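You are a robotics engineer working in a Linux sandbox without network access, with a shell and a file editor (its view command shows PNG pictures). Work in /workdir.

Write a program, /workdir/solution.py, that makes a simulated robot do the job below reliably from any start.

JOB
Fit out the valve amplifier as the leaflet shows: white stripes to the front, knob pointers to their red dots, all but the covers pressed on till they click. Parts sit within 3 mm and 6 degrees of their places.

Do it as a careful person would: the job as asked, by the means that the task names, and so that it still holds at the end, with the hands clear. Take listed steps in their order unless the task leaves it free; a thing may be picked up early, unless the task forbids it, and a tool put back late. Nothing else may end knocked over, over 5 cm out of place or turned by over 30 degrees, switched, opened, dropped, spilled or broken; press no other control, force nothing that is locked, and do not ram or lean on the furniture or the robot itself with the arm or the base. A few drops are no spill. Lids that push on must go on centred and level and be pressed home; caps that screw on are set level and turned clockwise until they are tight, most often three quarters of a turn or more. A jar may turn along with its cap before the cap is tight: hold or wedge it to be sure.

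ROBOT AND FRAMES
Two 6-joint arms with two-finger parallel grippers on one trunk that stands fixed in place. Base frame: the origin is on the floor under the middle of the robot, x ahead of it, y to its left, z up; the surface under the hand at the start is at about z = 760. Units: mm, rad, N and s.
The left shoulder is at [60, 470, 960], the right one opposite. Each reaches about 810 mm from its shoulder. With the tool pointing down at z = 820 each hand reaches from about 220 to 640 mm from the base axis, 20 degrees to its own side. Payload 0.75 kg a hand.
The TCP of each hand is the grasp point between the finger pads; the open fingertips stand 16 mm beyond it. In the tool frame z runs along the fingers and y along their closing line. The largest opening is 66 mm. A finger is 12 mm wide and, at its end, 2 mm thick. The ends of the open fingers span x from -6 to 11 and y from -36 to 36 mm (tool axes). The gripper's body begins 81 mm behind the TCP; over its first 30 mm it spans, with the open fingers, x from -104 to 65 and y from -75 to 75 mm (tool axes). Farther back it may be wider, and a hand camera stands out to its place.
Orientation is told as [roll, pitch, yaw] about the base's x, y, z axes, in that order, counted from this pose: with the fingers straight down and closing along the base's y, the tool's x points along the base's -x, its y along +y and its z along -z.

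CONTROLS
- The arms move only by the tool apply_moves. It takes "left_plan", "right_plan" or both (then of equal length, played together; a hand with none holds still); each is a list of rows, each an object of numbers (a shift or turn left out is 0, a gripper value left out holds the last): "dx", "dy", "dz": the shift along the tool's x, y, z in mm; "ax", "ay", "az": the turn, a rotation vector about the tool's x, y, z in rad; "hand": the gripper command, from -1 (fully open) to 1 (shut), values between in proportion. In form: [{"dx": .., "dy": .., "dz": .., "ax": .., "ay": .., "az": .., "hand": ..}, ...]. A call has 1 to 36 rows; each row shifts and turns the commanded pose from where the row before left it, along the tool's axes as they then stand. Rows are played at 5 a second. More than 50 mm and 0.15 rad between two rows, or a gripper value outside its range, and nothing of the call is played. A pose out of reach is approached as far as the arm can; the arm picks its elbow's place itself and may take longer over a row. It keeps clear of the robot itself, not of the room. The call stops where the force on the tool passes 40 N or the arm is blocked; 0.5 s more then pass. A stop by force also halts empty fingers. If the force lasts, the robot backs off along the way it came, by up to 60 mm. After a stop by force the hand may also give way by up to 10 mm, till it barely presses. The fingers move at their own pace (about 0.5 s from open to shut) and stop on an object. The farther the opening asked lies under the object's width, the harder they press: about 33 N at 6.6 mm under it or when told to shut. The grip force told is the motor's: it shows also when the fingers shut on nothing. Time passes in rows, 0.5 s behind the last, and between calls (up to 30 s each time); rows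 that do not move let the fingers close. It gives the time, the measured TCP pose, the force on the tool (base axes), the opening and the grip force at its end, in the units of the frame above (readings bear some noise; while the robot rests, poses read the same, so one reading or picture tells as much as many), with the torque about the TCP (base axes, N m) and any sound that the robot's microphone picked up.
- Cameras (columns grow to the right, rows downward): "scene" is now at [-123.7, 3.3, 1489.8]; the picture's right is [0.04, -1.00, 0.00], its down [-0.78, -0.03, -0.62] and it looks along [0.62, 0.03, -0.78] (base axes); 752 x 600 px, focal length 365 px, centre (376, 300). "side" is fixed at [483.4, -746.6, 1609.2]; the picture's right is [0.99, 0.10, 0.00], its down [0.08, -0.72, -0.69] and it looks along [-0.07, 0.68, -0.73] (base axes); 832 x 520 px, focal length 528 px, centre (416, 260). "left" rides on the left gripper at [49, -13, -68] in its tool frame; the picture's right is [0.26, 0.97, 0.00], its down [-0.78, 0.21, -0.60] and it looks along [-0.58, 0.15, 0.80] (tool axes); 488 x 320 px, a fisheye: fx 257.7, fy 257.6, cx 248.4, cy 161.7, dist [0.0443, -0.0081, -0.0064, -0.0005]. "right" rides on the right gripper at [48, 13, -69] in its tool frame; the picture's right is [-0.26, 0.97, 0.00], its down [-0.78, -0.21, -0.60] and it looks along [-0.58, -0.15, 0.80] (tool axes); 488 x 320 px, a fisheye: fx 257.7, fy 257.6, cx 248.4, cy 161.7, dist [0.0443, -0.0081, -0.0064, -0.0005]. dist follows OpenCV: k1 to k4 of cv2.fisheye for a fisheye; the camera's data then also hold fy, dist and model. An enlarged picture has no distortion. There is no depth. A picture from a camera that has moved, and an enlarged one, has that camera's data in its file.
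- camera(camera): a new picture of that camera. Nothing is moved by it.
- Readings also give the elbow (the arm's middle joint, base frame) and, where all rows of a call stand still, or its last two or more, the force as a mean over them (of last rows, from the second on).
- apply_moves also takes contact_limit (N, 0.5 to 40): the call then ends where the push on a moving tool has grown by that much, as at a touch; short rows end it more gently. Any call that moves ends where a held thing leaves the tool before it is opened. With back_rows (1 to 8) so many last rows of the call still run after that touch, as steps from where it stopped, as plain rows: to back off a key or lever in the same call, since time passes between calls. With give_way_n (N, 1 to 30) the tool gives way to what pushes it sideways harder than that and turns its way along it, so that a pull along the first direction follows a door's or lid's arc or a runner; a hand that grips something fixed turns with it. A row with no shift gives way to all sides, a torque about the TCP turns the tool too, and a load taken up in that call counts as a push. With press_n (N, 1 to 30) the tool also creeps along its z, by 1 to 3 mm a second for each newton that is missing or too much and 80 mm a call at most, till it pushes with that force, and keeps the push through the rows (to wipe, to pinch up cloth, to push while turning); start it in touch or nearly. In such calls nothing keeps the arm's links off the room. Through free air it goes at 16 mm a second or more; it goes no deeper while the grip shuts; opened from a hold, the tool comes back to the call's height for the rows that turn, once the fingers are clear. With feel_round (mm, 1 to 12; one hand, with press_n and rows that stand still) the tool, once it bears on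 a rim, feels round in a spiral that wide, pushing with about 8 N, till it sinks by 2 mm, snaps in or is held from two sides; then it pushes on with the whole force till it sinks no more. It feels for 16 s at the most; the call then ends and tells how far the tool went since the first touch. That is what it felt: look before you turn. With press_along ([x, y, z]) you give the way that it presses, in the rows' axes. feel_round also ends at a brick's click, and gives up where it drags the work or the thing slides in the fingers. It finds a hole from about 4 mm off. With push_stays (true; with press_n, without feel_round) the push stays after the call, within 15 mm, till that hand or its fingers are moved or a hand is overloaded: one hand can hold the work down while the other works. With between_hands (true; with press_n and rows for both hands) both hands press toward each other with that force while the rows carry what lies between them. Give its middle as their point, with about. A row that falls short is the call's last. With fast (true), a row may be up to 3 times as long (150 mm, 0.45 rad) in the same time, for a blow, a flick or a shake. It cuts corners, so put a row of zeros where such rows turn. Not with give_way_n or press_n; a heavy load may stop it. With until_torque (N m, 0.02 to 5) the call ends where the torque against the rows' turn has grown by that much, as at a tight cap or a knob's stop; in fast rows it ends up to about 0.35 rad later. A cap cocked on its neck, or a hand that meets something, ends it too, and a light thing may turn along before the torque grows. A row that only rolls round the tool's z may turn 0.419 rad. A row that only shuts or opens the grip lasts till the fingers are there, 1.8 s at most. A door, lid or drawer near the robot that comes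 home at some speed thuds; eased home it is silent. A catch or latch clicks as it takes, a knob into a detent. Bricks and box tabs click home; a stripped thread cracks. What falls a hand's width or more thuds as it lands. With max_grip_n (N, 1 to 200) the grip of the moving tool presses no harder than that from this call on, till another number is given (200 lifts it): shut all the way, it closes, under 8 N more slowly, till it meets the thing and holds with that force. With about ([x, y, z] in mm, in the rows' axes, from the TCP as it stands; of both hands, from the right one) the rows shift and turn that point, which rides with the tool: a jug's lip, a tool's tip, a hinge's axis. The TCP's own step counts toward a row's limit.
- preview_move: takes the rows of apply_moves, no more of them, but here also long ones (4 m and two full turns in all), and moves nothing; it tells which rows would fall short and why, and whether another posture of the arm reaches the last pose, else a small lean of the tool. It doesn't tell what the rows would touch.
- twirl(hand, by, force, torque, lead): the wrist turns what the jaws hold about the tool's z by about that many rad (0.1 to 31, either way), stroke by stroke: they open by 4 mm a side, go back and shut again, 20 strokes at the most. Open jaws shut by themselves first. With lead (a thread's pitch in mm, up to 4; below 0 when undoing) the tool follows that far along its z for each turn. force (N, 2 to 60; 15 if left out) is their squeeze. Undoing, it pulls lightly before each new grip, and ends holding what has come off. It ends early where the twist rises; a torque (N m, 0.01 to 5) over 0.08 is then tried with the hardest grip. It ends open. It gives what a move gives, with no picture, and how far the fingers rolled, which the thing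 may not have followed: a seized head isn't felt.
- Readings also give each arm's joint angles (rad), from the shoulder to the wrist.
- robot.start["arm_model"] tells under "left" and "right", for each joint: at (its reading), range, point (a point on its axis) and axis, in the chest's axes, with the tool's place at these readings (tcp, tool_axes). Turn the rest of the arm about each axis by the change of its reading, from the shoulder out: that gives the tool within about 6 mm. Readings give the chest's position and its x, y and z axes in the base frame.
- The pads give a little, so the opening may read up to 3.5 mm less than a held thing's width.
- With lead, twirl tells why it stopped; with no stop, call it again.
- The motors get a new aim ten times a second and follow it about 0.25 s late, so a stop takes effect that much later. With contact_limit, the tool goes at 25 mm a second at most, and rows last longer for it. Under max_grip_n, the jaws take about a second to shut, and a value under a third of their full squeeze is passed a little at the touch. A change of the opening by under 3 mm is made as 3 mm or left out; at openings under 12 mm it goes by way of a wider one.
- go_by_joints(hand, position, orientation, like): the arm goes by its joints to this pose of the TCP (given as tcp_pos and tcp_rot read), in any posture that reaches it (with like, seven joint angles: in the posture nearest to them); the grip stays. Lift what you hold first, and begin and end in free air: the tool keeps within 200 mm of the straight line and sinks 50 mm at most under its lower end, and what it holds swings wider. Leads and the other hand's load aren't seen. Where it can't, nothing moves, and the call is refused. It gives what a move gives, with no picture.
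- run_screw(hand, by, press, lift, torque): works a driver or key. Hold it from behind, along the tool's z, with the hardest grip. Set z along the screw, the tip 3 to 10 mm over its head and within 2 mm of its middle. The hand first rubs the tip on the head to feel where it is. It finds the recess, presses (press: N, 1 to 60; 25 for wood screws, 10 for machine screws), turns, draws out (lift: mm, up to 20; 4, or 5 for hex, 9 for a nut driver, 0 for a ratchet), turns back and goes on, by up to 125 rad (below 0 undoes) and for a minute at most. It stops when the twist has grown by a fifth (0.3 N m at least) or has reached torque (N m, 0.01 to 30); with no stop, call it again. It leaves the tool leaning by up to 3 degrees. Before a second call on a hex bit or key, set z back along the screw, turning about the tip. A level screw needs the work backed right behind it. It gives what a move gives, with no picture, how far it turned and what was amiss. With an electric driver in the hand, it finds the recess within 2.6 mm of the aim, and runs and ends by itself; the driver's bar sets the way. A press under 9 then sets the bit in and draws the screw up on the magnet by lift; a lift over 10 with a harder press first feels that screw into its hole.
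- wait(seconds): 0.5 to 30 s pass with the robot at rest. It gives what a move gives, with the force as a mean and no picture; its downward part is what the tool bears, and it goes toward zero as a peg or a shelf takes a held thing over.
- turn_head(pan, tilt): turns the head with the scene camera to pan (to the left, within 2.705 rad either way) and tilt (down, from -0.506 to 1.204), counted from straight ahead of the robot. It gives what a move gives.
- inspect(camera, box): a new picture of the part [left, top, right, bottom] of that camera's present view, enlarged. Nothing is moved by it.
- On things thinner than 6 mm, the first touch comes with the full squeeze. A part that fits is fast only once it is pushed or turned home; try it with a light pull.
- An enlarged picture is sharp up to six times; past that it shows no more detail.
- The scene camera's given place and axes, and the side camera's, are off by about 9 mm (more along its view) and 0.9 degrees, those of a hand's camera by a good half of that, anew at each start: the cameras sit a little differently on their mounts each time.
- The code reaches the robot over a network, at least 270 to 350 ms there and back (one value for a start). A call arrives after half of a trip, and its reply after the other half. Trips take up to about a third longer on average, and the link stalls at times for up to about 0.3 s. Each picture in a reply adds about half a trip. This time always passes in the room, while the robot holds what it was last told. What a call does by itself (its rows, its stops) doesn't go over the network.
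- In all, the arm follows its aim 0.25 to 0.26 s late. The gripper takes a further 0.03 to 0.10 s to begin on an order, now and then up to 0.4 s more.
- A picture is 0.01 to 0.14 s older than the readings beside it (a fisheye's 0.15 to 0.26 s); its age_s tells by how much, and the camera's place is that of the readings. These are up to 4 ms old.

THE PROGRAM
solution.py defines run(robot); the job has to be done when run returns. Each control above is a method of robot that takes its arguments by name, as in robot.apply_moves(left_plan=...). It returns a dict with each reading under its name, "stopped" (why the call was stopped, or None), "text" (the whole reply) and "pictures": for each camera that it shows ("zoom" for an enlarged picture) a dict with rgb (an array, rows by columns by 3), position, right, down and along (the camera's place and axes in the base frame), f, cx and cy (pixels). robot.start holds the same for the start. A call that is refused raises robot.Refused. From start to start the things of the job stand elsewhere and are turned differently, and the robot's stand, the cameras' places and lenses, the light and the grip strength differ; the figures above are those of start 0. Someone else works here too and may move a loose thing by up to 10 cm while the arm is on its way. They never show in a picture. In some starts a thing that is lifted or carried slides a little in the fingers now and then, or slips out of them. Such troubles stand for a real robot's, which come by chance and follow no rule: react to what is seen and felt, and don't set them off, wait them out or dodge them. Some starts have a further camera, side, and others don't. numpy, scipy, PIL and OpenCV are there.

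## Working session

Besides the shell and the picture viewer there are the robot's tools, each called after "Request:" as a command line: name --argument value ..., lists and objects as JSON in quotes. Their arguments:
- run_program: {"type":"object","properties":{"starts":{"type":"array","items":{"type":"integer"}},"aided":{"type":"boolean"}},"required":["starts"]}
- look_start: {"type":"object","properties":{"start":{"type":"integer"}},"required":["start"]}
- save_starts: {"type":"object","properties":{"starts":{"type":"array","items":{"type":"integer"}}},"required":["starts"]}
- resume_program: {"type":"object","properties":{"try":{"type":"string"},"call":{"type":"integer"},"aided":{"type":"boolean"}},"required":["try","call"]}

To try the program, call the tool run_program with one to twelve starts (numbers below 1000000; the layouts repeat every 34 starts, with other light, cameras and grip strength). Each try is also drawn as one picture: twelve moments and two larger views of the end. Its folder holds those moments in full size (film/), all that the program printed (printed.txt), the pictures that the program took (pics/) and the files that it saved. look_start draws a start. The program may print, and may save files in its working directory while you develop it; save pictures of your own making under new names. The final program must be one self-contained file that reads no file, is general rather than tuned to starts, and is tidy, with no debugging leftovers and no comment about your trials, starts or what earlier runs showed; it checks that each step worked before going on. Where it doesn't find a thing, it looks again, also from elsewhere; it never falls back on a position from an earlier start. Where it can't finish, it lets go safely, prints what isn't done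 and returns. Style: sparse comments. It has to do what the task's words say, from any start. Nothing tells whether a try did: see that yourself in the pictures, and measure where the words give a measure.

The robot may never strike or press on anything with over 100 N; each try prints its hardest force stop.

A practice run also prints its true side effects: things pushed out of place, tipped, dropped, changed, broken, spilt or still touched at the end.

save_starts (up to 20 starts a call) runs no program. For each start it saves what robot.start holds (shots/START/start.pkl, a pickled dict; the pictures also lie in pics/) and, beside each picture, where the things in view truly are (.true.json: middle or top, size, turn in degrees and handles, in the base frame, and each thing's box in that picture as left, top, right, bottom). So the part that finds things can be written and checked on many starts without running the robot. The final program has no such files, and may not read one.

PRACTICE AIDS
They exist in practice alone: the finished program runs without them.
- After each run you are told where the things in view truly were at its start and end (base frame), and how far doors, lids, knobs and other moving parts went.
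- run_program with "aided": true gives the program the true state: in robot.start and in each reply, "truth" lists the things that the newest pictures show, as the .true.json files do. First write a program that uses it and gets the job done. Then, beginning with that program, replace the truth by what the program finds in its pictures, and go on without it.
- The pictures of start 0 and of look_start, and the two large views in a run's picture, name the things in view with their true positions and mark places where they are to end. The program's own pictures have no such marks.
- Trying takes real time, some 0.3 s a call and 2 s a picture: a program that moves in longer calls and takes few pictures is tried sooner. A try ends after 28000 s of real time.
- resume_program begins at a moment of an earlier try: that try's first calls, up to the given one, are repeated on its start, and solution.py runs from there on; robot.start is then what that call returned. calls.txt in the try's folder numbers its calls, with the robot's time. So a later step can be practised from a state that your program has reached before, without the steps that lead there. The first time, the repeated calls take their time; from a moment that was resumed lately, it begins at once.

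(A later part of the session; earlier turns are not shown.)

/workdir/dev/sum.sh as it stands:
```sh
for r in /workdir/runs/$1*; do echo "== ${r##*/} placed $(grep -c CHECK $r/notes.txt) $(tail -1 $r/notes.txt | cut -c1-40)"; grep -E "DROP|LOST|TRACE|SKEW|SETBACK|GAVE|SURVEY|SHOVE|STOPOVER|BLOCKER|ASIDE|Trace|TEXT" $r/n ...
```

Request:
run_program --starts '[1025,1026,1027,1029,1030,1031,1033,1036,1037,1038]' --aided true

```text
start 1025: the program ran to its end; ended at 2557 s after 1354 calls; force stops 0; side effects: none; picture: runs/038_start1025/film.png
truly, at the start (base frame, mm): transformer cover middle [573.0, -313.0, 792.0], turned -92.0 degrees; transformer cover middle [569.0, -423.0, 792.0], turned -92.0 degrees; power valve middle [381.0, 286.0, 811.0], turned -90.0 degrees; power valve middle [477.0, 214.0, 811.0], turned -90.0 degrees; power valve middle [477.0, 142.0, 811.0], turned -90.0 degrees; power valve middle [552.0, 246.0, 783.0], turned 101.0 degrees; driver valve middle [367.0, 171.0, 783.0], turned 123.0 degrees; driver valve middle [476.0, 286.0, 799.0], turned -90.0 degrees; rectifier valve middle [572.0, 143.0, 817.0], turned -90.0 degrees; capacitor middle [382.0, 214.0, 801.0], turned -90.0 degrees; capacitor middle [571.0, 287.0, 801.0], turned -90.0 degrees; valve shield middle [426.0, -448.0, 786.0], turned 67.0 degrees; valve shield middle [498.0, -402.0, 786.0], turned 13.0 degrees; amplifier knob middle [380.0, -278.0, 776.0], turned -68.0 degrees; amplifier knob middle [386.0, -362.0, 776.0], turned -92.0 degrees; amplifier knob middle [366.0, -415.0, 776.0], turned -31.0 degrees
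truly, at the end (base frame, mm): transformer cover middle [547.0, 29.0, 828.0], turned 0.0 degrees; transformer cover middle [548.0, -178.0, 828.0], turned -90.0 degrees; power valve middle [381.0, 286.0, 811.0], turned -90.0 degrees; power valve middle [476.0, 214.0, 811.0], turned -90.0 degrees; power valve middle [477.0, 142.0, 811.0], turned -90.0 degrees; power valve middle [480.0, -168.0, 847.0], turned -90.0 degrees; driver valve middle [367.0, 170.0, 783.0], turned 126.0 degrees; driver valve middle [476.0, 286.0, 799.0], turned -90.0 degrees; rectifier valve middle [907.0, 36.0, 778.0], turned 171.0 degrees; capacitor middle [547.0, -122.0, 837.0], turned -90.0 degrees; capacitor middle [547.0, -28.0, 837.0], turned -91.0 degrees; valve shield middle [430.0, -450.0, 786.0], turned -24.0 degrees; valve shield middle [498.0, -405.0, 787.0], turned -85.0 degrees; amplifier knob middle [380.0, -278.0, 776.0], turned -68.0 degrees; amplifier knob middle [386.0, -362.0, 776.0], turned -92.0 degrees; amplifier knob middle [366.0, -415.0, 776.0], turned -31.0 degrees

start 1026: the program ran to its end; ended at 2311 s after 1222 calls; force stops 0; side effects: none; picture: runs/038_start1026/film.png
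truly, at the start (base frame, mm): transformer cover middle [470.0, -205.0, 792.0], turned -90.0 degrees; transformer cover middle [456.0, -303.0, 792.0], turned 85.0 degrees; power valve middle [293.0, 366.0, 811.0], turned -87.0 degrees; power valve middle [348.0, 320.0, 783.0], turned 147.0 degrees; power valve middle [395.0, 226.0, 811.0], turned -87.0 degrees; power valve middle [486.0, 303.0, 811.0], turned -87.0 degrees; driver valve middle [300.0, 222.0, 799.0], turned -87.0 degrees; driver valve middle [387.0, 370.0, 799.0], turned -87.0 degrees; rectifier valve middle [490.0, 231.0, 817.0], turned -87.0 degrees; capacitor middle [342.0, 363.0, 783.0], turned -42.0 degrees; capacitor middle [453.0, 365.0, 783.0], turned 4.0 degrees; valve shield middle [374.0, -238.0, 786.0], turned 32.0 degrees; valve shield middle [380.0, -330.0, 802.0], turned -90.0 degrees; amplifier knob middle [285.0, -190.0, 776.0], turned -90.0 degrees; amplifier knob middle [289.0, -242.0, 776.0], turned -99.0 degrees; amplifier knob middle [285.0, -330.0, 776.0], turned -90.0 degrees
truly, at the end (base frame, mm): transformer cover middle [446.0, 128.0, 828.0], turned 0.0 degrees; transformer cover middle [446.0, -78.0, 828.0], turned 0.0 degrees; power valve middle [293.0, 366.0, 811.0], turned -87.0 degrees; power valve middle [364.0, 315.0, 783.0], turned 127.0 degrees; power valve middle [395.0, 226.0, 811.0], turned -87.0 degrees; power valve middle [380.0, -68.0, 847.0], turned -92.0 degrees; driver valve middle [300.0, 222.0, 799.0], turned -87.0 degrees; driver valve middle [390.0, 299.0, 799.0], turned -90.0 degrees; rectifier valve middle [447.0, 25.0, 853.0], turned -90.0 degrees; capacitor middle [447.0, 72.0, 837.0], turned -90.0 degrees; capacitor middle [447.0, -22.0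, 837.0], turned -90.0 degrees; valve shield middle [374.0, -238.0, 787.0], turned -60.0 degrees; valve shield middle [380.0, -330.0, 802.0], turned -90.0 degrees; amplifier knob middle [285.0, -190.0, 776.0], turned -90.0 degrees; amplifier knob middle [289.0, -242.0, 776.0], turned -99.0 degrees; amplifier knob middle [285.0, -330.0, 776.0], turned -90.0 degrees

start 1027: the program ran to its end; ended at 2990 s after 1622 calls; force stops 0; side effects: none; picture: runs/038_start1027/film.png
truly, at the start (base frame, mm): transformer cover middle [574.0, -189.0, 792.0], turned -87.0 degrees; transformer cover middle [580.0, -299.0, 792.0], turned -87.0 degrees; power valve middle [393.0, 392.0, 811.0], turned -93.0 degrees; power valve middle [484.0, 315.0, 811.0], turned -93.0 degrees; power valve middle [479.0, 243.0, 811.0], turned -93.0 degrees; power valve middle [578.0, 309.0, 811.0], turned -93.0 degrees; driver valve middle [424.0, 179.0, 775.0], turned 82.0 degrees; driver valve middle [488.0, 387.0, 799.0], turned -93.0 degrees; rectifier valve middle [560.0, 224.0, 817.0], turned 112.0 degrees; capacitor middle [417.0, 298.0, 783.0], turned -7.0 degrees; capacitor middle [536.0, 303.0, 783.0], turned 7.0 degrees; valve shield middle [474.0, -193.0, 786.0], turned -131.0 degrees; valve shield middle [513.0, -348.0, 786.0], turned 156.0 degrees; amplifier knob middle [388.0, -184.0, 776.0], turned -87.0 degrees; amplifier knob middle [402.0, -247.0, 776.0], turned -135.0 degrees; amplifier knob middle [396.0, -323.0, 776.0], turned -87.0 degrees
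truly, at the end (base frame, mm): transformer cover middle [547.0, -78.0, 828.0], turned 0.0 degrees; transformer cover middle [546.0, 128.0, 828.0], turned -90.0 degrees; power valve middle [480.0, -68.0, 847.0], turned -89.0 degrees; power valve middle [392.0, 285.0, 811.0], turned -103.0 degrees; power valve middle [503.0, 329.0, 811.0], turned -104.0 degrees; power valve middle [612.0, 373.0, 811.0], turned -101.0 degrees; driver valve middle [415.0, 175.0, 775.0], turned 85.0 degrees; driver valve middle [521.0, 397.0, 799.0], turned -105.0 degrees; rectifier valve middle [547.0, 25.0, 853.0], turned -90.0 degrees; capacitor middle [547.0, 72.0, 837.0], turned -90.0 degrees; capacitor middle [547.0, -22.0, 837.0], turned -90.0 degrees; valve shield middle [471.0, -191.0, 787.0], turned 140.0 degrees; valve shield middle [513.0, -351.0, 787.0], turned -96.0 degrees; amplifier knob middle [388.0, -183.0, 776.0], turned -87.0 degrees; amplifier knob middle [402.0, -247.0, 776.0], turned -135.0 degrees; amplifier knob middle [396.0, -323.0, 776.0], turned -87.0 degrees

start 1029: the program ran to its end; ended at 1977 s after 1091 calls; force stops 0; side effects: none; picture: runs/038_start1029/film.png
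truly, at the start (base frame, mm): transformer cover middle [469.0, -205.0, 792.0], turned -92.0 degrees; transformer cover middle [454.0, -295.0, 792.0], turned -56.0 degrees; power valve middle [295.0, 364.0, 811.0], turned -88.0 degrees; power valve middle [393.0, 296.0, 811.0], turned -88.0 degrees; power valve middle [395.0, 224.0, 811.0], turned -88.0 degrees; power valve middle [493.0, 316.0, 813.0], turned -155.0 degrees; driver valve middle [300.0, 221.0, 799.0], turned -88.0 degrees; driver valve middle [390.0, 368.0, 799.0], turned -88.0 degrees; rectifier valve middle [490.0, 227.0, 817.0], turned -88.0 degrees; capacitor middle [316.0, 278.0, 801.0], turned -101.0 degrees; capacitor middle [443.0, 298.0, 783.0], turned -23.0 degrees; valve shield middle [354.0, -245.0, 787.0], turned -131.0 degrees; valve shield middle [373.0, -361.0, 787.0], turned 95.0 degrees; amplifier knob middle [285.0, -185.0, 776.0], turned -92.0 degrees; amplifier knob middle [283.0, -255.0, 776.0], turned -92.0 degrees; amplifier knob middle [281.0, -325.0, 776.0], turned -92.0 degrees
truly, at the end (base frame, mm): transformer cover middle [447.0, -78.0, 828.0], turned -180.0 degrees; transformer cover middle [448.0, 128.0, 828.0], turned -90.0 degrees; power valve middle [295.0, 366.0, 811.0], turned -88.0 degrees; power valve middle [356.0, 256.0, 783.0], turned 88.0 degrees; power valve middle [380.0, -68.0, 847.0], turned -91.0 degrees; power valve middle [492.0, 316.0, 812.0], turned -156.0 degrees; driver valve middle [299.0, 222.0, 799.0], turned -88.0 degrees; driver valve middle [390.0, 368.0, 799.0], turned -88.0 degrees; rectifier valve middle [447.0, 25.0, 853.0], turned -90.0 degrees; capacitor middle [447.0, -22.0, 837.0], turned -89.0 degrees; capacitor middle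 [447.0, 72.0, 837.0], turned -89.0 degrees; valve shield middle [354.0, -245.0, 787.0], turned -131.0 degrees; valve shield middle [373.0, -361.0, 787.0], turned 95.0 degrees; amplifier knob middle [285.0, -185.0, 776.0], turned -92.0 degrees; amplifier knob middle [283.0, -255.0, 776.0], turned -92.0 degrees; amplifier knob middle [281.0, -325.0, 776.0], turned -92.0 degrees

start 1030: the program ran to its end; ended at 3047 s after 1590 calls; force stops 0; side effects: none; picture: runs/038_start1030/film.png
truly, at the start (base frame, mm): transformer cover middle [587.0, -231.0, 792.0], turned -101.0 degrees; transformer cover middle [566.0, -339.0, 792.0], turned -101.0 degrees; power valve middle [414.0, 376.0, 811.0], turned -88.0 degrees; power valve middle [511.0, 307.0, 811.0], turned -88.0 degrees; power valve middle [467.0, 246.0, 783.0], turned 163.0 degrees; power valve middle [606.0, 310.0, 811.0], turned -88.0 degrees; driver valve middle [425.0, 249.0, 799.0], turned -158.0 degrees; driver valve middle [509.0, 379.0, 799.0], turned -88.0 degrees; rectifier valve middle [608.0, 238.0, 817.0], turned -88.0 degrees; capacitor middle [416.0, 304.0, 801.0], turned -88.0 degrees; capacitor middle [611.0, 398.0, 803.0], turned -156.0 degrees; valve shield middle [513.0, -186.0, 786.0], turned 73.0 degrees; valve shield middle [475.0, -374.0, 786.0], turned -3.0 degrees; amplifier knob middle [409.0, -181.0, 776.0], turned -101.0 degrees; amplifier knob middle [395.0, -250.0, 776.0], turned -101.0 degrees; amplifier knob middle [382.0, -318.0, 776.0], turned -101.0 degrees
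truly, at the end (base frame, mm): transformer cover middle [547.0, -78.0, 828.0], turned -90.0 degrees; transformer cover middle [546.0, 129.0, 828.0], turned -90.0 degrees; power valve middle [415.0, 369.0, 811.0], turned -85.0 degrees; power valve middle [516.0, 305.0, 811.0], turned -85.0 degrees; power valve middle [480.0, -68.0, 847.0], turned -89.0 degrees; power valve middle [610.0, 312.0, 811.0], turned -85.0 degrees; driver valve middle [433.0, 242.0, 799.0], turned -153.0 degrees; driver valve middle [510.0, 377.0, 799.0], turned -85.0 degrees; rectifier valve middle [547.0, 25.0, 853.0], turned -90.0 degrees; capacitor middle [547.0, 72.0, 837.0], turned -91.0 degrees; capacitor middle [547.0, -22.0, 837.0], turned -90.0 degrees; valve shield middle [499.0, -220.0, 787.0], turned 165.0 degrees; valve shield middle [480.0, -375.0, 786.0], turned -8.0 degrees; amplifier knob middle [409.0, -181.0, 776.0], turned -101.0 degrees; amplifier knob middle [395.0, -250.0, 776.0], turned -101.0 degrees; amplifier knob middle [382.0, -318.0, 776.0], turned -101.0 degrees

start 1031: the program ran to its end; ended at 2359 s after 1310 calls; force stops 0; side effects: none; picture: runs/038_start1031/film.png
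truly, at the start (base frame, mm): transformer cover middle [483.0, -158.0, 792.0], turned -95.0 degrees; transformer cover middle [473.0, -268.0, 792.0], turned -95.0 degrees; power valve middle [280.0, 447.0, 811.0], turned -90.0 degrees; power valve middle [388.0, 344.0, 782.0], turned -75.0 degrees; power valve middle [375.0, 303.0, 811.0], turned -90.0 degrees; power valve middle [470.0, 374.0, 811.0], turned -90.0 degrees; driver valve middle [280.0, 303.0, 799.0], turned -90.0 degrees; driver valve middle [375.0, 447.0, 799.0], turned -90.0 degrees; rectifier valve middle [470.0, 302.0, 817.0], turned -90.0 degrees; capacitor middle [295.0, 335.0, 783.0], turned -85.0 degrees; capacitor middle [503.0, 448.0, 783.0], turned -7.0 degrees; valve shield middle [361.0, -174.0, 786.0], turned -109.0 degrees; valve shield middle [382.0, -275.0, 802.0], turned -95.0 degrees; amplifier knob middle [300.0, -127.0, 776.0], turned -95.0 degrees; amplifier knob middle [294.0, -197.0, 776.0], turned -95.0 degrees; amplifier knob middle [288.0, -267.0, 776.0], turned -95.0 degrees
truly, at the end (base frame, mm): transformer cover middle [446.0, 179.0, 828.0], turned 0.0 degrees; transformer cover middle [447.0, -28.0, 828.0], turned -180.0 degrees; power valve middle [280.0, 447.0, 811.0], turned -90.0 degrees; power valve middle [388.0, 344.0, 783.0], turned -75.0 degrees; power valve middle [380.0, -18.0, 847.0], turned -90.0 degrees; power valve middle [506.0, 271.0, 782.0], turned -164.0 degrees; driver valve middle [280.0, 303.0, 799.0], turned -90.0 degrees; driver valve middle [375.0, 447.0, 799.0], turned -90.0 degrees; rectifier valve middle [447.0, 75.0, 853.0], turned -90.0 degrees; capacitor middle [447.0, 28.0, 837.0], turned -90.0 degrees; capacitor middle [679.0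, 441.0, 775.0], turned 146.0 degrees; valve shield middle [363.0, -175.0, 787.0], turned -27.0 degrees; valve shield middle [382.0, -275.0, 802.0], turned -95.0 degrees; amplifier knob middle [300.0, -127.0, 776.0], turned -95.0 degrees; amplifier knob middle [294.0, -197.0, 776.0], turned -95.0 degrees; amplifier knob middle [288.0, -267.0, 776.0], turned -95.0 degrees

start 1033: the program ran to its end; ended at 2449 s after 1245 calls; force stops 0; side effects: none; picture: runs/038_start1033/film.png
truly, at the start (base frame, mm): transformer cover middle [573.0, -237.0, 792.0], turned -91.0 degrees; transformer cover middle [572.0, -347.0, 792.0], turned -91.0 degrees; power valve middle [382.0, 315.0, 811.0], turned -85.0 degrees; power valve middle [483.0, 252.0, 811.0], turned -85.0 degrees; power valve middle [489.0, 180.0, 811.0], turned -85.0 degrees; power valve middle [577.0, 260.0, 811.0], turned -85.0 degrees; driver valve middle [394.0, 172.0, 799.0], turned -85.0 degrees; driver valve middle [476.0, 323.0, 799.0], turned -85.0 degrees; rectifier valve middle [584.0, 188.0, 817.0], turned -85.0 degrees; capacitor middle [391.0, 277.0, 783.0], turned 68.0 degrees; capacitor middle [527.0, 344.0, 783.0], turned 15.0 degrees; valve shield middle [456.0, -301.0, 786.0], turned -29.0 degrees; valve shield middle [482.0, -361.0, 802.0], turned -91.0 degrees; amplifier knob middle [388.0, -220.0, 776.0], turned -91.0 degrees; amplifier knob middle [388.0, -290.0, 776.0], turned -91.0 degrees; amplifier knob middle [387.0, -360.0, 776.0], turned -91.0 degrees
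truly, at the end (base frame, mm): transformer cover middle [547.0, -129.0, 828.0], turned -90.0 degrees; transformer cover middle [547.0, 79.0, 828.0], turned 0.0 degrees; power valve middle [480.0, -118.0, 847.0], turned -90.0 degrees; power valve middle [485.0, 253.0, 811.0], turned -85.0 degrees; power valve middle [491.0, 181.0, 811.0], turned -85.0 degrees; power valve middle [764.0, 285.0, 775.0], turned -168.0 degrees; driver valve middle [396.0, 174.0, 799.0], turned -85.0 degrees; driver valve middle [479.0, 325.0, 799.0], turned -85.0 degrees; rectifier valve middle [871.0, 127.0, 778.0], turned 172.0 degrees; capacitor middle [547.0, 22.0, 837.0], turned -90.0 degrees; capacitor middle [547.0, -72.0, 837.0], turned -89.0 degrees; valve shield middle [454.0, -304.0, 787.0], turned -121.0 degrees; valve shield middle [482.0, -361.0, 802.0], turned -91.0 degrees; amplifier knob middle [388.0, -220.0, 776.0], turned -91.0 degrees; amplifier knob middle [388.0, -290.0, 776.0], turned -91.0 degrees; amplifier knob middle [387.0, -360.0, 776.0], turned -91.0 degrees

start 1036: the program ran to its end; ended at 1736 s after 972 calls; force stops 0; side effects: none; picture: runs/038_start1036/film.png
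truly, at the start (base frame, mm): transformer cover middle [469.0, -289.0, 792.0], turned -170.0 degrees; transformer cover middle [470.0, -415.0, 792.0], turned -90.0 degrees; power valve middle [320.0, 289.0, 811.0], turned -96.0 degrees; power valve middle [408.0, 208.0, 811.0], turned -96.0 degrees; power valve middle [400.0, 137.0, 811.0], turned -96.0 degrees; power valve middle [502.0, 199.0, 811.0], turned -96.0 degrees; driver valve middle [322.0, 115.0, 783.0], turned -101.0 degrees; driver valve middle [379.0, 249.0, 783.0], turned -151.0 degrees; rectifier valve middle [495.0, 127.0, 817.0], turned -96.0 degrees; capacitor middle [313.0, 218.0, 801.0], turned -96.0 degrees; capacitor middle [522.0, 299.0, 783.0], turned -155.0 degrees; valve shield middle [348.0, -354.0, 786.0], turned 44.0 degrees; valve shield middle [400.0, -417.0, 786.0], turned 177.0 degrees; amplifier knob middle [286.0, -271.0, 776.0], turned -141.0 degrees; amplifier knob middle [285.0, -360.0, 776.0], turned -90.0 degrees; amplifier knob middle [285.0, -430.0, 776.0], turned -90.0 degrees
truly, at the end (base frame, mm): transformer cover middle [447.0, 29.0, 828.0], turned -180.0 degrees; transformer cover middle [447.0, -178.0, 828.0], turned -90.0 degrees; power valve middle [320.0, 289.0, 811.0], turned -96.0 degrees; power valve middle [408.0, 208.0, 811.0], turned -96.0 degrees; power valve middle [380.0, -168.0, 847.0], turned -90.0 degrees; power valve middle [502.0, 199.0, 811.0], turned -96.0 degrees; driver valve middle [322.0, 115.0, 783.0], turned -100.0 degrees; driver valve middle [379.0, 249.0, 783.0], turned -151.0 degrees; rectifier valve middle [447.0, -75.0, 853.0], turned -90.0 degrees; capacitor middle [447.0, -122.0, 837.0], turned -90.0 degrees; capacitor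 middle [565.0, 379.0, 775.0], turned -83.0 degrees; valve shield middle [346.0, -351.0, 787.0], turned 133.0 degrees; valve shield middle [401.0, -420.0, 787.0], turned -76.0 degrees; amplifier knob middle [286.0, -271.0, 776.0], turned -142.0 degrees; amplifier knob middle [285.0, -360.0, 776.0], turned -90.0 degrees; amplifier knob middle [285.0, -430.0, 776.0], turned -90.0 degrees

start 1037: the program ran to its end; ended at 2582 s after 1327 calls; force stops 0; side effects: none; picture: runs/038_start1037/film.png
truly, at the start (base frame, mm): transformer cover middle [524.0, -114.0, 792.0], turned -90.0 degrees; transformer cover middle [525.0, -224.0, 792.0], turned -90.0 degrees; power valve middle [342.0, 487.0, 811.0], turned -88.0 degrees; power valve middle [439.0, 418.0, 811.0], turned -88.0 degrees; power valve middle [423.0, 317.0, 783.0], turned -5.0 degrees; power valve middle [534.0, 421.0, 811.0], turned -88.0 degrees; driver valve middle [346.0, 343.0, 799.0], turned -88.0 degrees; driver valve middle [437.0, 490.0, 799.0], turned -88.0 degrees; rectifier valve middle [536.0, 349.0, 817.0], turned -88.0 degrees; capacitor middle [344.0, 415.0, 801.0], turned -88.0 degrees; capacitor middle [532.0, 493.0, 801.0], turned -88.0 degrees; valve shield middle [398.0, -151.0, 786.0], turned 69.0 degrees; valve shield middle [466.0, -205.0, 786.0], turned 65.0 degrees; amplifier knob middle [320.0, -84.0, 776.0], turned -7.0 degrees; amplifier knob middle [340.0, -171.0, 776.0], turned -90.0 degrees; amplifier knob middle [340.0, -241.0, 776.0], turned -90.0 degrees
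truly, at the end (base frame, mm): transformer cover middle [497.0, 22.0, 828.0], turned -90.0 degrees; transformer cover middle [497.0, 228.0, 828.0], turned 90.0 degrees; power valve middle [430.0, 32.0, 847.0], turned -90.0 degrees; power valve middle [442.0, 345.0, 811.0], turned -91.0 degrees; power valve middle [423.0, 317.0, 782.0], turned 3.0 degrees; power valve middle [556.0, 244.0, 775.0], turned 174.0 degrees; driver valve middle [346.0, 343.0, 799.0], turned -88.0 degrees; driver valve middle [436.0, 490.0, 799.0], turned -88.0 degrees; rectifier valve middle [497.0, 125.0, 853.0], turned -91.0 degrees; capacitor middle [497.0, 172.0, 837.0], turned -90.0 degrees; capacitor middle [497.0, 78.0, 837.0], turned -90.0 degrees; valve shield middle [424.0, -157.0, 787.0], turned -13.0 degrees; valve shield middle [468.0, -206.0, 787.0], turned -27.0 degrees; amplifier knob middle [320.0, -84.0, 776.0], turned -7.0 degrees; amplifier knob middle [340.0, -171.0, 776.0], turned -90.0 degrees; amplifier knob middle [341.0, -241.0, 776.0], turned -90.0 degrees

start 1038: the program ran to its end; ended at 2265 s after 1209 calls; force stops 0; side effects: none; picture: runs/038_start1038/film.png
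truly, at the start (base frame, mm): transformer cover middle [520.0, -305.0, 792.0], turned -90.0 degrees; transformer cover middle [534.0, -433.0, 792.0], turned -85.0 degrees; power valve middle [335.0, 287.0, 811.0], turned -94.0 degrees; power valve middle [425.0, 209.0, 811.0], turned -94.0 degrees; power valve middle [420.0, 137.0, 811.0], turned -94.0 degrees; power valve middle [520.0, 203.0, 811.0], turned -94.0 degrees; driver valve middle [325.0, 144.0, 799.0], turned -94.0 degrees; driver valve middle [430.0, 281.0, 799.0], turned -94.0 degrees; rectifier valve middle [515.0, 131.0, 817.0], turned -94.0 degrees; capacitor middle [371.0, 230.0, 783.0], turned 123.0 degrees; capacitor middle [487.0, 293.0, 783.0], turned 45.0 degrees; valve shield middle [446.0, -293.0, 786.0], turned 120.0 degrees; valve shield middle [453.0, -368.0, 786.0], turned 99.0 degrees; amplifier knob middle [335.0, -290.0, 776.0], turned -90.0 degrees; amplifier knob middle [317.0, -359.0, 776.0], turned 102.0 degrees; amplifier knob middle [330.0, -410.0, 776.0], turned -88.0 degrees
truly, at the end (base frame, mm): transformer cover middle [496.0, -178.0, 828.0], turned -90.0 degrees; transformer cover middle [497.0, 29.0, 828.0], turned -90.0 degrees; power valve middle [335.0, 287.0, 811.0], turned -94.0 degrees; power valve middle [424.0, 209.0, 811.0], turned -92.0 degrees; power valve middle [430.0, -168.0, 847.0], turned -90.0 degrees; power valve middle [520.0, 203.0, 811.0], turned -94.0 degrees; driver valve middle [325.0, 144.0, 799.0], turned -94.0 degrees; driver valve middle [430.0, 281.0, 799.0], turned -94.0 degrees; rectifier valve middle [497.0, -75.0, 853.0], turned -90.0 degrees; capacitor middle [497.0, -28.0, 837.0], turned -90.0 degrees; capacitor middle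 [497.0, -122.0, 837.0], turned -90.0 degrees; valve shield middle [448.0, -291.0, 787.0], turned 29.0 degrees; valve shield middle [456.0, -367.0, 787.0], turned 12.0 degrees; amplifier knob middle [335.0, -290.0, 776.0], turned -90.0 degrees; amplifier knob middle [317.0, -359.0, 776.0], turned 102.0 degrees; amplifier knob middle [330.0, -410.0, 776.0], turned -88.0 degrees
```

```bash
cd /workdir && sh dev/sum.sh 038 140 24 | head -300
```

```text
== 038_start1025 placed 5 [2556|239] CHECK power valve True True [
[220|70] SURVEY missing min 0.28
[272|71] DROP transformer cover [ 87. -362.4 73.1]
[278|71] SETBACK transformer cover the part slipped out
[318|73] TRACE [ -70. -352. 15.] missing transformer cover last driver valve [-114. 245.5 22.5] 0.28
[356|75] TRACE [ 74. -352. 15.] missing transformer cover last driver valve [-114. 245.5 22.5] 0.28
[468|85] SURVEY missing min 0.28
[580|88] DROP transformer cover [ 88.3 -348.5 79.3]
[585|88] SETBACK transformer cover the part slipped out
[802|105] DROP capacitor [-73.3 256.8 175.2]
[803|105] TEXT appl heard: thud
[807|105] SETBACK capacitor the arm was stopped on its way
[853|109] TRACE [-30. 256. 15.] missing last capacitor [-29.9 256.7 23.5] 0.47
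[919|113] DROP capacitor [-47.5 257.6 137.1]
[920|113] TEXT appl heard: thud
[924|113] SETBACK capacitor the arm was stopped on its way
[972|117] TRACE [-14. 264. 15.] missing last capacitor [-30.6 253.4 23.7] 0.44
[1154|126] DROP capacitor [ 87.2 365.4 99.9]
[1159|126] SETBACK capacitor the part slipped out
[1312|139] DROP capacitor [ 87.2 364.7 104.1]
[1317|139] SETBACK capacitor the part slipped out
[1362|141] TRACE [ 90. 360. 15.] missing capacitor last driver valve [-114. 245.5 22.5] 0.28
[1406|143] TRACE [-158. -256. 15.] missing capacitor last driver valve [-114. 245.5 22.5] 0.28
[1628|154] DROP rectifier valve [ 92.7 144.6 194.6]
[1634|154] SETBACK rectifier valve the arm was stopped on its way
== 038_start1026 placed 6 [2310|230] CHECK power valve True True [
[217|65] SURVEY missing min 0.34
[280|66] DROP transformer cover [ 93.8 -225.3 117. ]
[285|66] SETBACK transformer cover the arm was stopped on its way
[332|70] TRACE [ 66. -240. 15.] missing last transformer cover [ 104.4 -229. 32. ] 0.61
[467|73] SETBACK transformer cover the part is no longer there
[514|76] TRACE [ 98. -248. 15.] missing last transformer cover [ 101.2 -255.4 32.3] 0.62
[545|77] DROP transformer cover [ 105.2 -256.3 176.5]
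[546|77] TEXT appl heard: thud
[551|77] SETBACK transformer cover the arm was stopped on its way
[665|90] SURVEY missing min 0.34
[806|96] DROP capacitor [ 66.1 284.7 126.8]
[811|96] SETBACK capacitor the arm was stopped on its way
[856|100] TRACE [ 58. 288. 15.] missing last capacitor [ 60.7 297.5 23.3] 0.48
[925|107] DROP capacitor [ 64.7 285.9 124.5]
[926|107] TEXT appl heard: thud
[931|107] SETBACK capacitor the arm was stopped on its way
[975|110] TRACE [ 58. 304. 15.] missing last capacitor [ 62.6 273.6 23.5] 0.4
[1187|138] BLOCKER power valve [-31. 294.9 23.2]
[1222|141] ASIDE power valve [ 66.8 386.9 23.5] 0
[1227|141] DROP power valve [-32.4 282.8 123.1]
[1278|145] TRACE [ 10. 312. 15.] missing last power valve [-14.7 289.8 23.2] 0.43
[1317|155] BLOCKER driver valve [ 8. 344.1 40.6]
[1354|158] DROP driver valve [ 11.5 342.4 87.6]
[1359|158] SETBACK capacitor the part slipped out
== 038_start1027 placed 6 [2990|300] CHECK power valve True True [
[203|56] SURVEY missing min 0.37
[261|57] DROP transformer cover [ 99.6 -341.9 121.6]
[266|57] SETBACK transformer cover the arm was stopped on its way
[376|70] SURVEY missing min 0.37
[396|71] SETBACK transformer cover the part is no longer there
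[443|73] TRACE [ 106. -328. 15.] missing transformer cover last driver valve [-57.1 153.6 16. ] 0.37
[480|76] TRACE [ 18. -304. 15.] missing last transformer cover [ 18.8 -305.7 32.3] 0.57
[612|79] DROP transformer cover [ 85.9 -215.2 77.2]
[618|79] SETBACK transformer cover the part slipped out
[659|81] TRACE [ 154. -200. 15.] missing transformer cover last driver valve [-57.1 153.6 16. ] 0.37
[697|84] TRACE [ 82. -248. 15.] missing last transformer cover [ 93.6 -217.2 31.7] 0.62
[858|93] DROP capacitor [-63.1 236. 102.9]
[860|93] TEXT appl heard: thud
[864|93] SETBACK capacitor the arm was stopped on its way
[906|96] TRACE [-62. 256. 15.] missing last capacitor [-64.4 251.3 23.4] 0.45
[960|101] DROP capacitor [-74.9 251.1 63.6]
[965|101] SETBACK capacitor the part slipped out
[1013|104] TRACE [-62. 264. 15.] missing last capacitor [-19.8 259.2 23.6] 0.45
[1054|125] BLOCKER power valve [ 98.7 284.5 52.3]
[1092|127] ASIDE power valve [102.7 356.7 10. ] 11
[1342|152] BLOCKER power valve [ 3.8 289.8 52.4]
[1378|154] DROP power valve [ 10.1 293.9 102.8]
[1383|154] SETBACK capacitor the part slipped out
[1425|161] TRACE [-70. 264. 15.] missing power valve last capacitor [-70.2 250.7 24.2] 0.42
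== 038_start1029 placed 6 [1977|188] CHECK power valve True True [
[205|54] SURVEY missing min 0.38
[257|55] DROP transformer cover [ 77.9 -327. 80.1]
[262|55] SETBACK transformer cover the part slipped out
[377|66] SURVEY missing min 0.38
[479|69] DROP transformer cover [ 96.2 -230.6 81.1]
[485|69] SETBACK transformer cover the part slipped out
[530|71] TRACE [ 154. -240. 15.] missing transformer cover last valve shield [ -7. -386.1 26.8] 0.38
[571|74] TRACE [ 58. -240. 15.] missing last transformer cover [ 91.2 -229.2 32.2] 0.58
[581|74] SETBACK transformer cover the part is no longer there
[625|76] TRACE [ 98. -232. 15.] missing transformer cover last valve shield [ -7. -386.1 26.8] 0.38
[661|79] TRACE [ 66. -304. 15.] missing last transformer cover [ 51.3 -294.4 32.3] 0.6
[811|89] DROP capacitor [ 12.9 168.8 175.7]
[812|89] TEXT appl heard: thud
[816|89] SETBACK capacitor the arm was stopped on its way
[862|92] TRACE [ 26. 160. 15.] missing last capacitor [ 13.6 152.1 38.7] 0.53
[894|97] DROP capacitor [ 14.9 151.5 154.5]
[895|97] TEXT appl heard: thud
[899|97] SETBACK capacitor the arm was stopped on its way
[942|100] TRACE [ 50. 152. 15.] missing last capacitor [ 16.6 153. 38.9] 0.57
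[1059|128] BLOCKER power valve [ 12.9 271. 52.1]
[1106|130] ASIDE power valve [-82.8 269. 9. ] 11
[1110|130] DROP power valve [-56.9 264.5 112.9]
[1156|134] TRACE [-14. 232. 15.] missing last power valve [-22.7 231.3 22.5] 0.48
[1238|142] DROP capacitor [ 51.3 260.3 161.8]
== 038_start1030 placed 6 [3047|272] CHECK power valve True True [
[221|60] SURVEY missing min 0.35
[278|61] DROP transformer cover [ 78.9 -317.1 117.3]
[284|61] SETBACK transformer cover the arm was stopped on its way
[326|68] TRACE [ 114. -320. 15.] missing valve shield last transformer cover [ 83.1 -318.4 31.9] 0.63
[371|71] TRACE [ 130. -384. 15.] missing valve shield last transformer cover [ 83.1 -318.4 31.9] 0.63
[409|73] TRACE [ 74. -376. 15.] missing valve shield last transformer cover [ 83.1 -318.4 31.9] 0.63
[450|76] TRACE [ 34. -160. 15.] missing last valve shield [ 39.3 -188. 26.7] 0.44
[518|80] ASIDE valve shield [ 24.5 -212.7 25.8] 0
[688|84] DROP transformer cover [ 104.6 -264.7 72.1]
[693|84] SETBACK transformer cover the part slipped out
[818|97] SURVEY missing min 0.35
[978|103] DROP capacitor [124.2 368.7 119.8]
[983|103] SETBACK capacitor the part slipped out
[1032|106] TRACE [106. 424. 15.] missing last capacitor [113.5 423. 15.6] 0.56
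[1090|112] DROP capacitor [102.9 408.4 50. ]
[1096|112] SETBACK capacitor the part slipped out
[1145|116] TRACE [ 98. 416. 15.] missing last capacitor [104.7 417.7 15.8] 0.56
[1347|126] TRACE [ 98. 424. 15.] missing rectifier valve last valve shield [ 16.8 -246. 26. ] 0.44
[1383|127] TRACE [ 66. -64. 60.] missing rectifier valve last valve shield [ 16.8 -246. 26. ] 0.44
[1424|129] TRACE [178. -48. 15.] missing rectifier valve last valve shield [ 16.8 -246. 26. ] 0.44
[1564|138] DROP capacitor [-59.1 272.2 103. ]
[1718|149] DROP capacitor [-56.8 271.1 142.6]
[1724|149] SETBACK capacitor the arm was stopped on its way
[1772|158] TRACE [-102. 264. 15.] missing capacitor last rectifier valve [136.4 215.2 58. ] 0.47
== 038_start1031 placed 5 [2358|244] CHECK power valve True True [
[208|73] SURVEY missing min 0.31
[246|73] SETBACK transformer cover the part is no longer there
[290|77] TRACE [ 50. -208. 15.] missing last transformer cover [ 49.9 -213.1 32.3] 0.56
[314|78] DROP transformer cover [ 91.2 -356.9 79.7]
[319|78] SETBACK transformer cover the part slipped out
[443|90] SURVEY missing min 0.31
[568|93] DROP transformer cover [ 99.9 -344.9 78.5]
[574|93] SETBACK transformer cover the part slipped out
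[826|113] DROP capacitor [-59.1 261.3 58.8]
[832|113] SETBACK capacitor the part slipped out
[878|117] TRACE [-54. 280. 15.] missing last capacitor [-85.2 271.2 22.6] 0.47
[937|124] DROP capacitor [-60.9 275.2 64.2]
[943|124] SETBACK capacitor the part slipped out
[988|126] TRACE [-102. 272. 15.] missing capacitor last valve shield [ -19.9 -248.6 28.1] 0.31
[1371|155] DROP capacitor [126.7 348.9 141.6]
[1372|155] TEXT appl heard: thud
[1376|155] SETBACK capacitor the arm was stopped on its way
[1420|157] TRACE [146. 400. 15.] missing capacitor last valve shield [ -19.9 -248.6 28.1] 0.31
[1585|170] DROP capacitor [138.7 348.8 178.4]
[1586|170] TEXT appl heard: thud
[1590|170] SETBACK capacitor the arm was stopped on its way
[1630|172] TRACE [130. 376. 15.] missing capacitor last valve shield [ -19.9 -248.6 28.1] 0.31
[1666|175] TRACE [258. 344. 15.] missing last capacitor [298. 367. 13.6] 0.36
[1673|176] SETBACK capacitor the fingers cannot get at the part
== 038_start1033 placed 5 [2448|229] CHECK power valve True True [
[206|49] SURVEY missing min 0.42
[258|50] DROP transformer cover [ 91.1 -337.6 78.8]
[264|50] SETBACK transformer cover the part slipped out
[388|62] SURVEY missing min 0.42
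[534|65] DROP transformer cover [ 91.9 -220.4 75.2]
[539|65] SETBACK transformer cover the part slipped out
[806|85] SETBACK capacitor the part is no longer there
[853|88] TRACE [ 58. 344. 15.] missing last capacitor [ 51.7 310. 22.2] 0.48
[922|95] DROP capacitor [ 58.4 322.3 57.7]
[928|95] SETBACK capacitor the part slipped out
[975|98] TRACE [ 58. 328. 15.] missing last capacitor [ 58.5 310.2 22. ] 0.5
[1046|103] DROP capacitor [ 68.7 319.2 63.7]
[1051|103] SETBACK capacitor the part slipped out
[1098|107] TRACE [ 26. 320. 15.] missing last capacitor [ 38.4 309.9 22.2] 0.59
[1326|123] DROP capacitor [-73.4 304. 65.1]
[1380|126] TRACE [-102. 304. 15.] missing last capacitor [-89. 299.5 22.7] 0.52
[1446|132] DROP capacitor [-74.2 303.7 62.1]
[1500|135] TRACE [-94. 296. 15.] missing last capacitor [-86.7 305.2 22.8] 0.53
[1696|141] DROP rectifier valve [100.9 218.6 119.2]
[1701|141] SETBACK rectifier valve the part slipped out
[1748|144] TRACE [170. 232. 15.] missing rectifier valve last valve shield [ -25. -275.9 27.5] 0.42
[1865|162] SURVEY missing rectifier valve min 0.42
[2002|183] SURVEY missing rectifier valve min 0.42
[2267|213] LOST rectifier valve
== 038_start1036 placed 5 [1735|211] CHECK power valve True True [
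[207|76] SURVEY missing min 0.29
[258|77] TEXT appl stopped in row 6 (right hand): the held thing left the tool; the commanded pose is now the measured one
[259|77] SETBACK transformer cover the part slipped out
[311|79] TRACE [ -6. -312. 15.] missing transformer cover last driver valve [ -2.2 323.2 22.7] 0.29
[354|82] TRACE [ 98. -256. 15.] missing last transformer cover [ 87.7 -212.6 31.5] 0.62
[383|82] DROP transformer cover [ 91.8 -212.3 80.5]
[389|82] SETBACK transformer cover the part slipped out
[506|96] SURVEY missing min 0.29
[608|98] DROP transformer cover [ 93.7 -340.5 119.3]
[614|98] SETBACK transformer cover the arm was stopped on its way
[858|118] DROP capacitor [129.9 382.6 116.1]
[859|118] TEXT appl heard: thud
[864|118] SETBACK capacitor the arm was stopped on its way
[909|121] TRACE [170. 368. 15.] missing last capacitor [141.9 372.5 21.7] 0.39
[974|128] DROP capacitor [119. 379.2 123.8]
[979|128] SETBACK capacitor the arm was stopped on its way
[1027|131] TRACE [146. 376. 15.] missing capacitor last driver valve [ -2.2 323.2 22.7] 0.29
[1063|141] TRACE [170. 440. 15.] missing last capacitor [182.6 455.8 9.7] 0.21
[1162|148] SETBACK capacitor the fingers cannot get at the part
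[1170|151] SETBACK capacitor the fingers cannot get at the part
[1223|176] GAVE UP capacitor: the fingers cannot get at the part
[1250|178] DROP rectifier valve [114.8 209.1 103.2]
[1256|178] SETBACK rectifier valve the part slipped out
[1301|180] TRACE [178. 216. 15.] missing rectifier valve last capacitor [179.3 451.2 17.9] 0.21
== 038_start1037 placed 6 [2581|248] CHECK power valve True True [
[221|63] SURVEY missing min 0.32
[279|64] DROP transformer cover [ 98.1 -278.3 145.4]
[285|64] SETBACK transformer cover the arm was stopped on its way
[337|66] TRACE [ 106. -352. 15.] missing transformer cover last driver valve [-83.8 218.3 40.7] 0.32
[376|69] TRACE [ 194. -296. 15.] missing last transformer cover [ 207.1 -294.5 27.3] 0.54
[563|73] DROP transformer cover [ 95.4 -246.1 73.2]
[570|73] SETBACK transformer cover the part slipped out
[694|86] SURVEY missing min 0.32
[810|91] DROP capacitor [-62. 278.9 125.4]
[817|91] SETBACK capacitor the arm was stopped on its way
[860|94] TRACE [-14. 264. 15.] missing last capacitor [-13.9 271.9 23.6] 0.39
[888|97] DROP capacitor [ 95.2 369.1 98. ]
[894|97] SETBACK capacitor the part slipped out
[1160|129] BLOCKER power valve [ 9.1 292.9 52.2]
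[1198|131] DROP power valve [ 12.4 294.8 100.8]
[1204|131] SETBACK capacitor the part slipped out
[1217|133] TRACE [194. 704. 15.] missing power valve last capacitor [-13.5 271.6 23.3] 0.39
[1376|159] BLOCKER power valve [ 8.6 293.1 52.4]
[1420|161] DROP power valve [ 10.4 289.4 101. ]
[1438|163] TRACE [194. 704. 15.] missing power valve last capacitor [-13.5 271.7 23.3] 0.39
[1491|165] TRACE [ 146. -544. 15.] missing power valve last capacitor [-13.5 271.7 23.3] 0.39
[1637|184] BLOCKER power valve [ 8.7 292.9 52.1]
[1669|186] ASIDE power valve [ 11.7 221. 9.7] 11
[1787|192] ASIDE capacitor [-38.4 259.9 23.5] 0
== 038_start1038 placed 7 [2264|190] CHECK power valve True True [
[222|61] SURVEY missing min 0.41
[260|62] SETBACK transformer cover the part is no longer there
[305|64] TRACE [ 98. -352. 15.] missing transformer cover last valve shield [ 18.2 -216.5 26.9] 0.42
[344|67] TRACE [ 34. -384. 15.] missing last transformer cover [ 11.7 -365.2 31.9] 0.62
[373|68] DROP transformer cover [ 11.5 -366.1 138.6]
[374|68] TEXT appl heard: thud
[379|68] SETBACK transformer cover the arm was stopped on its way
[422|70] TRACE [ -14. -336. 15.] missing transformer cover last valve shield [ 18.2 -216.5 26.9] 0.42
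[538|81] SURVEY missing min 0.41
[659|83] TEXT appl stopped in row 3 (right hand): the held thing left the tool; the commanded pose is now the measured one
[661|83] DROP transformer cover [ 95.3 -229.4 120.7]
[666|83] SETBACK transformer cover the arm was stopped on its way
[711|85] TRACE [ 162. -240. 15.] missing transformer cover last valve shield [ 18.2 -216.5 26.9] 0.42
[750|88] TRACE [ 58. -216. 15.] missing last transformer cover [ 92.8 -228.7 31.9] 0.64
[893|94] DROP capacitor [ 51.4 333.5 115.3]
[898|94] SETBACK capacitor the arm was stopped on its way
[945|97] TRACE [ 66. 352. 15.] missing last capacitor [ 54.2 343.8 22.3] 0.51
[1010|105] DROP capacitor [-54.9 299.1 58.7]
[1015|105] SETBACK capacitor the part slipped out
[1064|108] TRACE [-46. 304. 15.] missing last capacitor [-60.7 306.3 23. ] 0.54
[1283|121] DROP capacitor [-55.3 299.4 63.3]
[1288|121] SETBACK capacitor the part slipped out
[1338|125] TRACE [-62. 304. 15.] missing last capacitor [-57.9 308.8 23.4] 0.56
[1392|127] DROP capacitor [-70.7 331.1 63.8]
```

```bash
cd /workdir && cat b.sh && wc -l src/*.py && grep -n '#dbg' src/*.py | wc -l
```

```text
cd /workdir; cat src/*.py dev/debug.py dev/${1:-e6}.py > solution.py && python3 -c "import solution"
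   230 src/a_base.py
   164 src/b_arm.py
   240 src/c_parts.py
   175 src/d_vision.py
   254 src/e_search.py
   474 src/f_plan.py
   210 src/g_rig.py
   660 src/h_job.py
  2407 total
30
```

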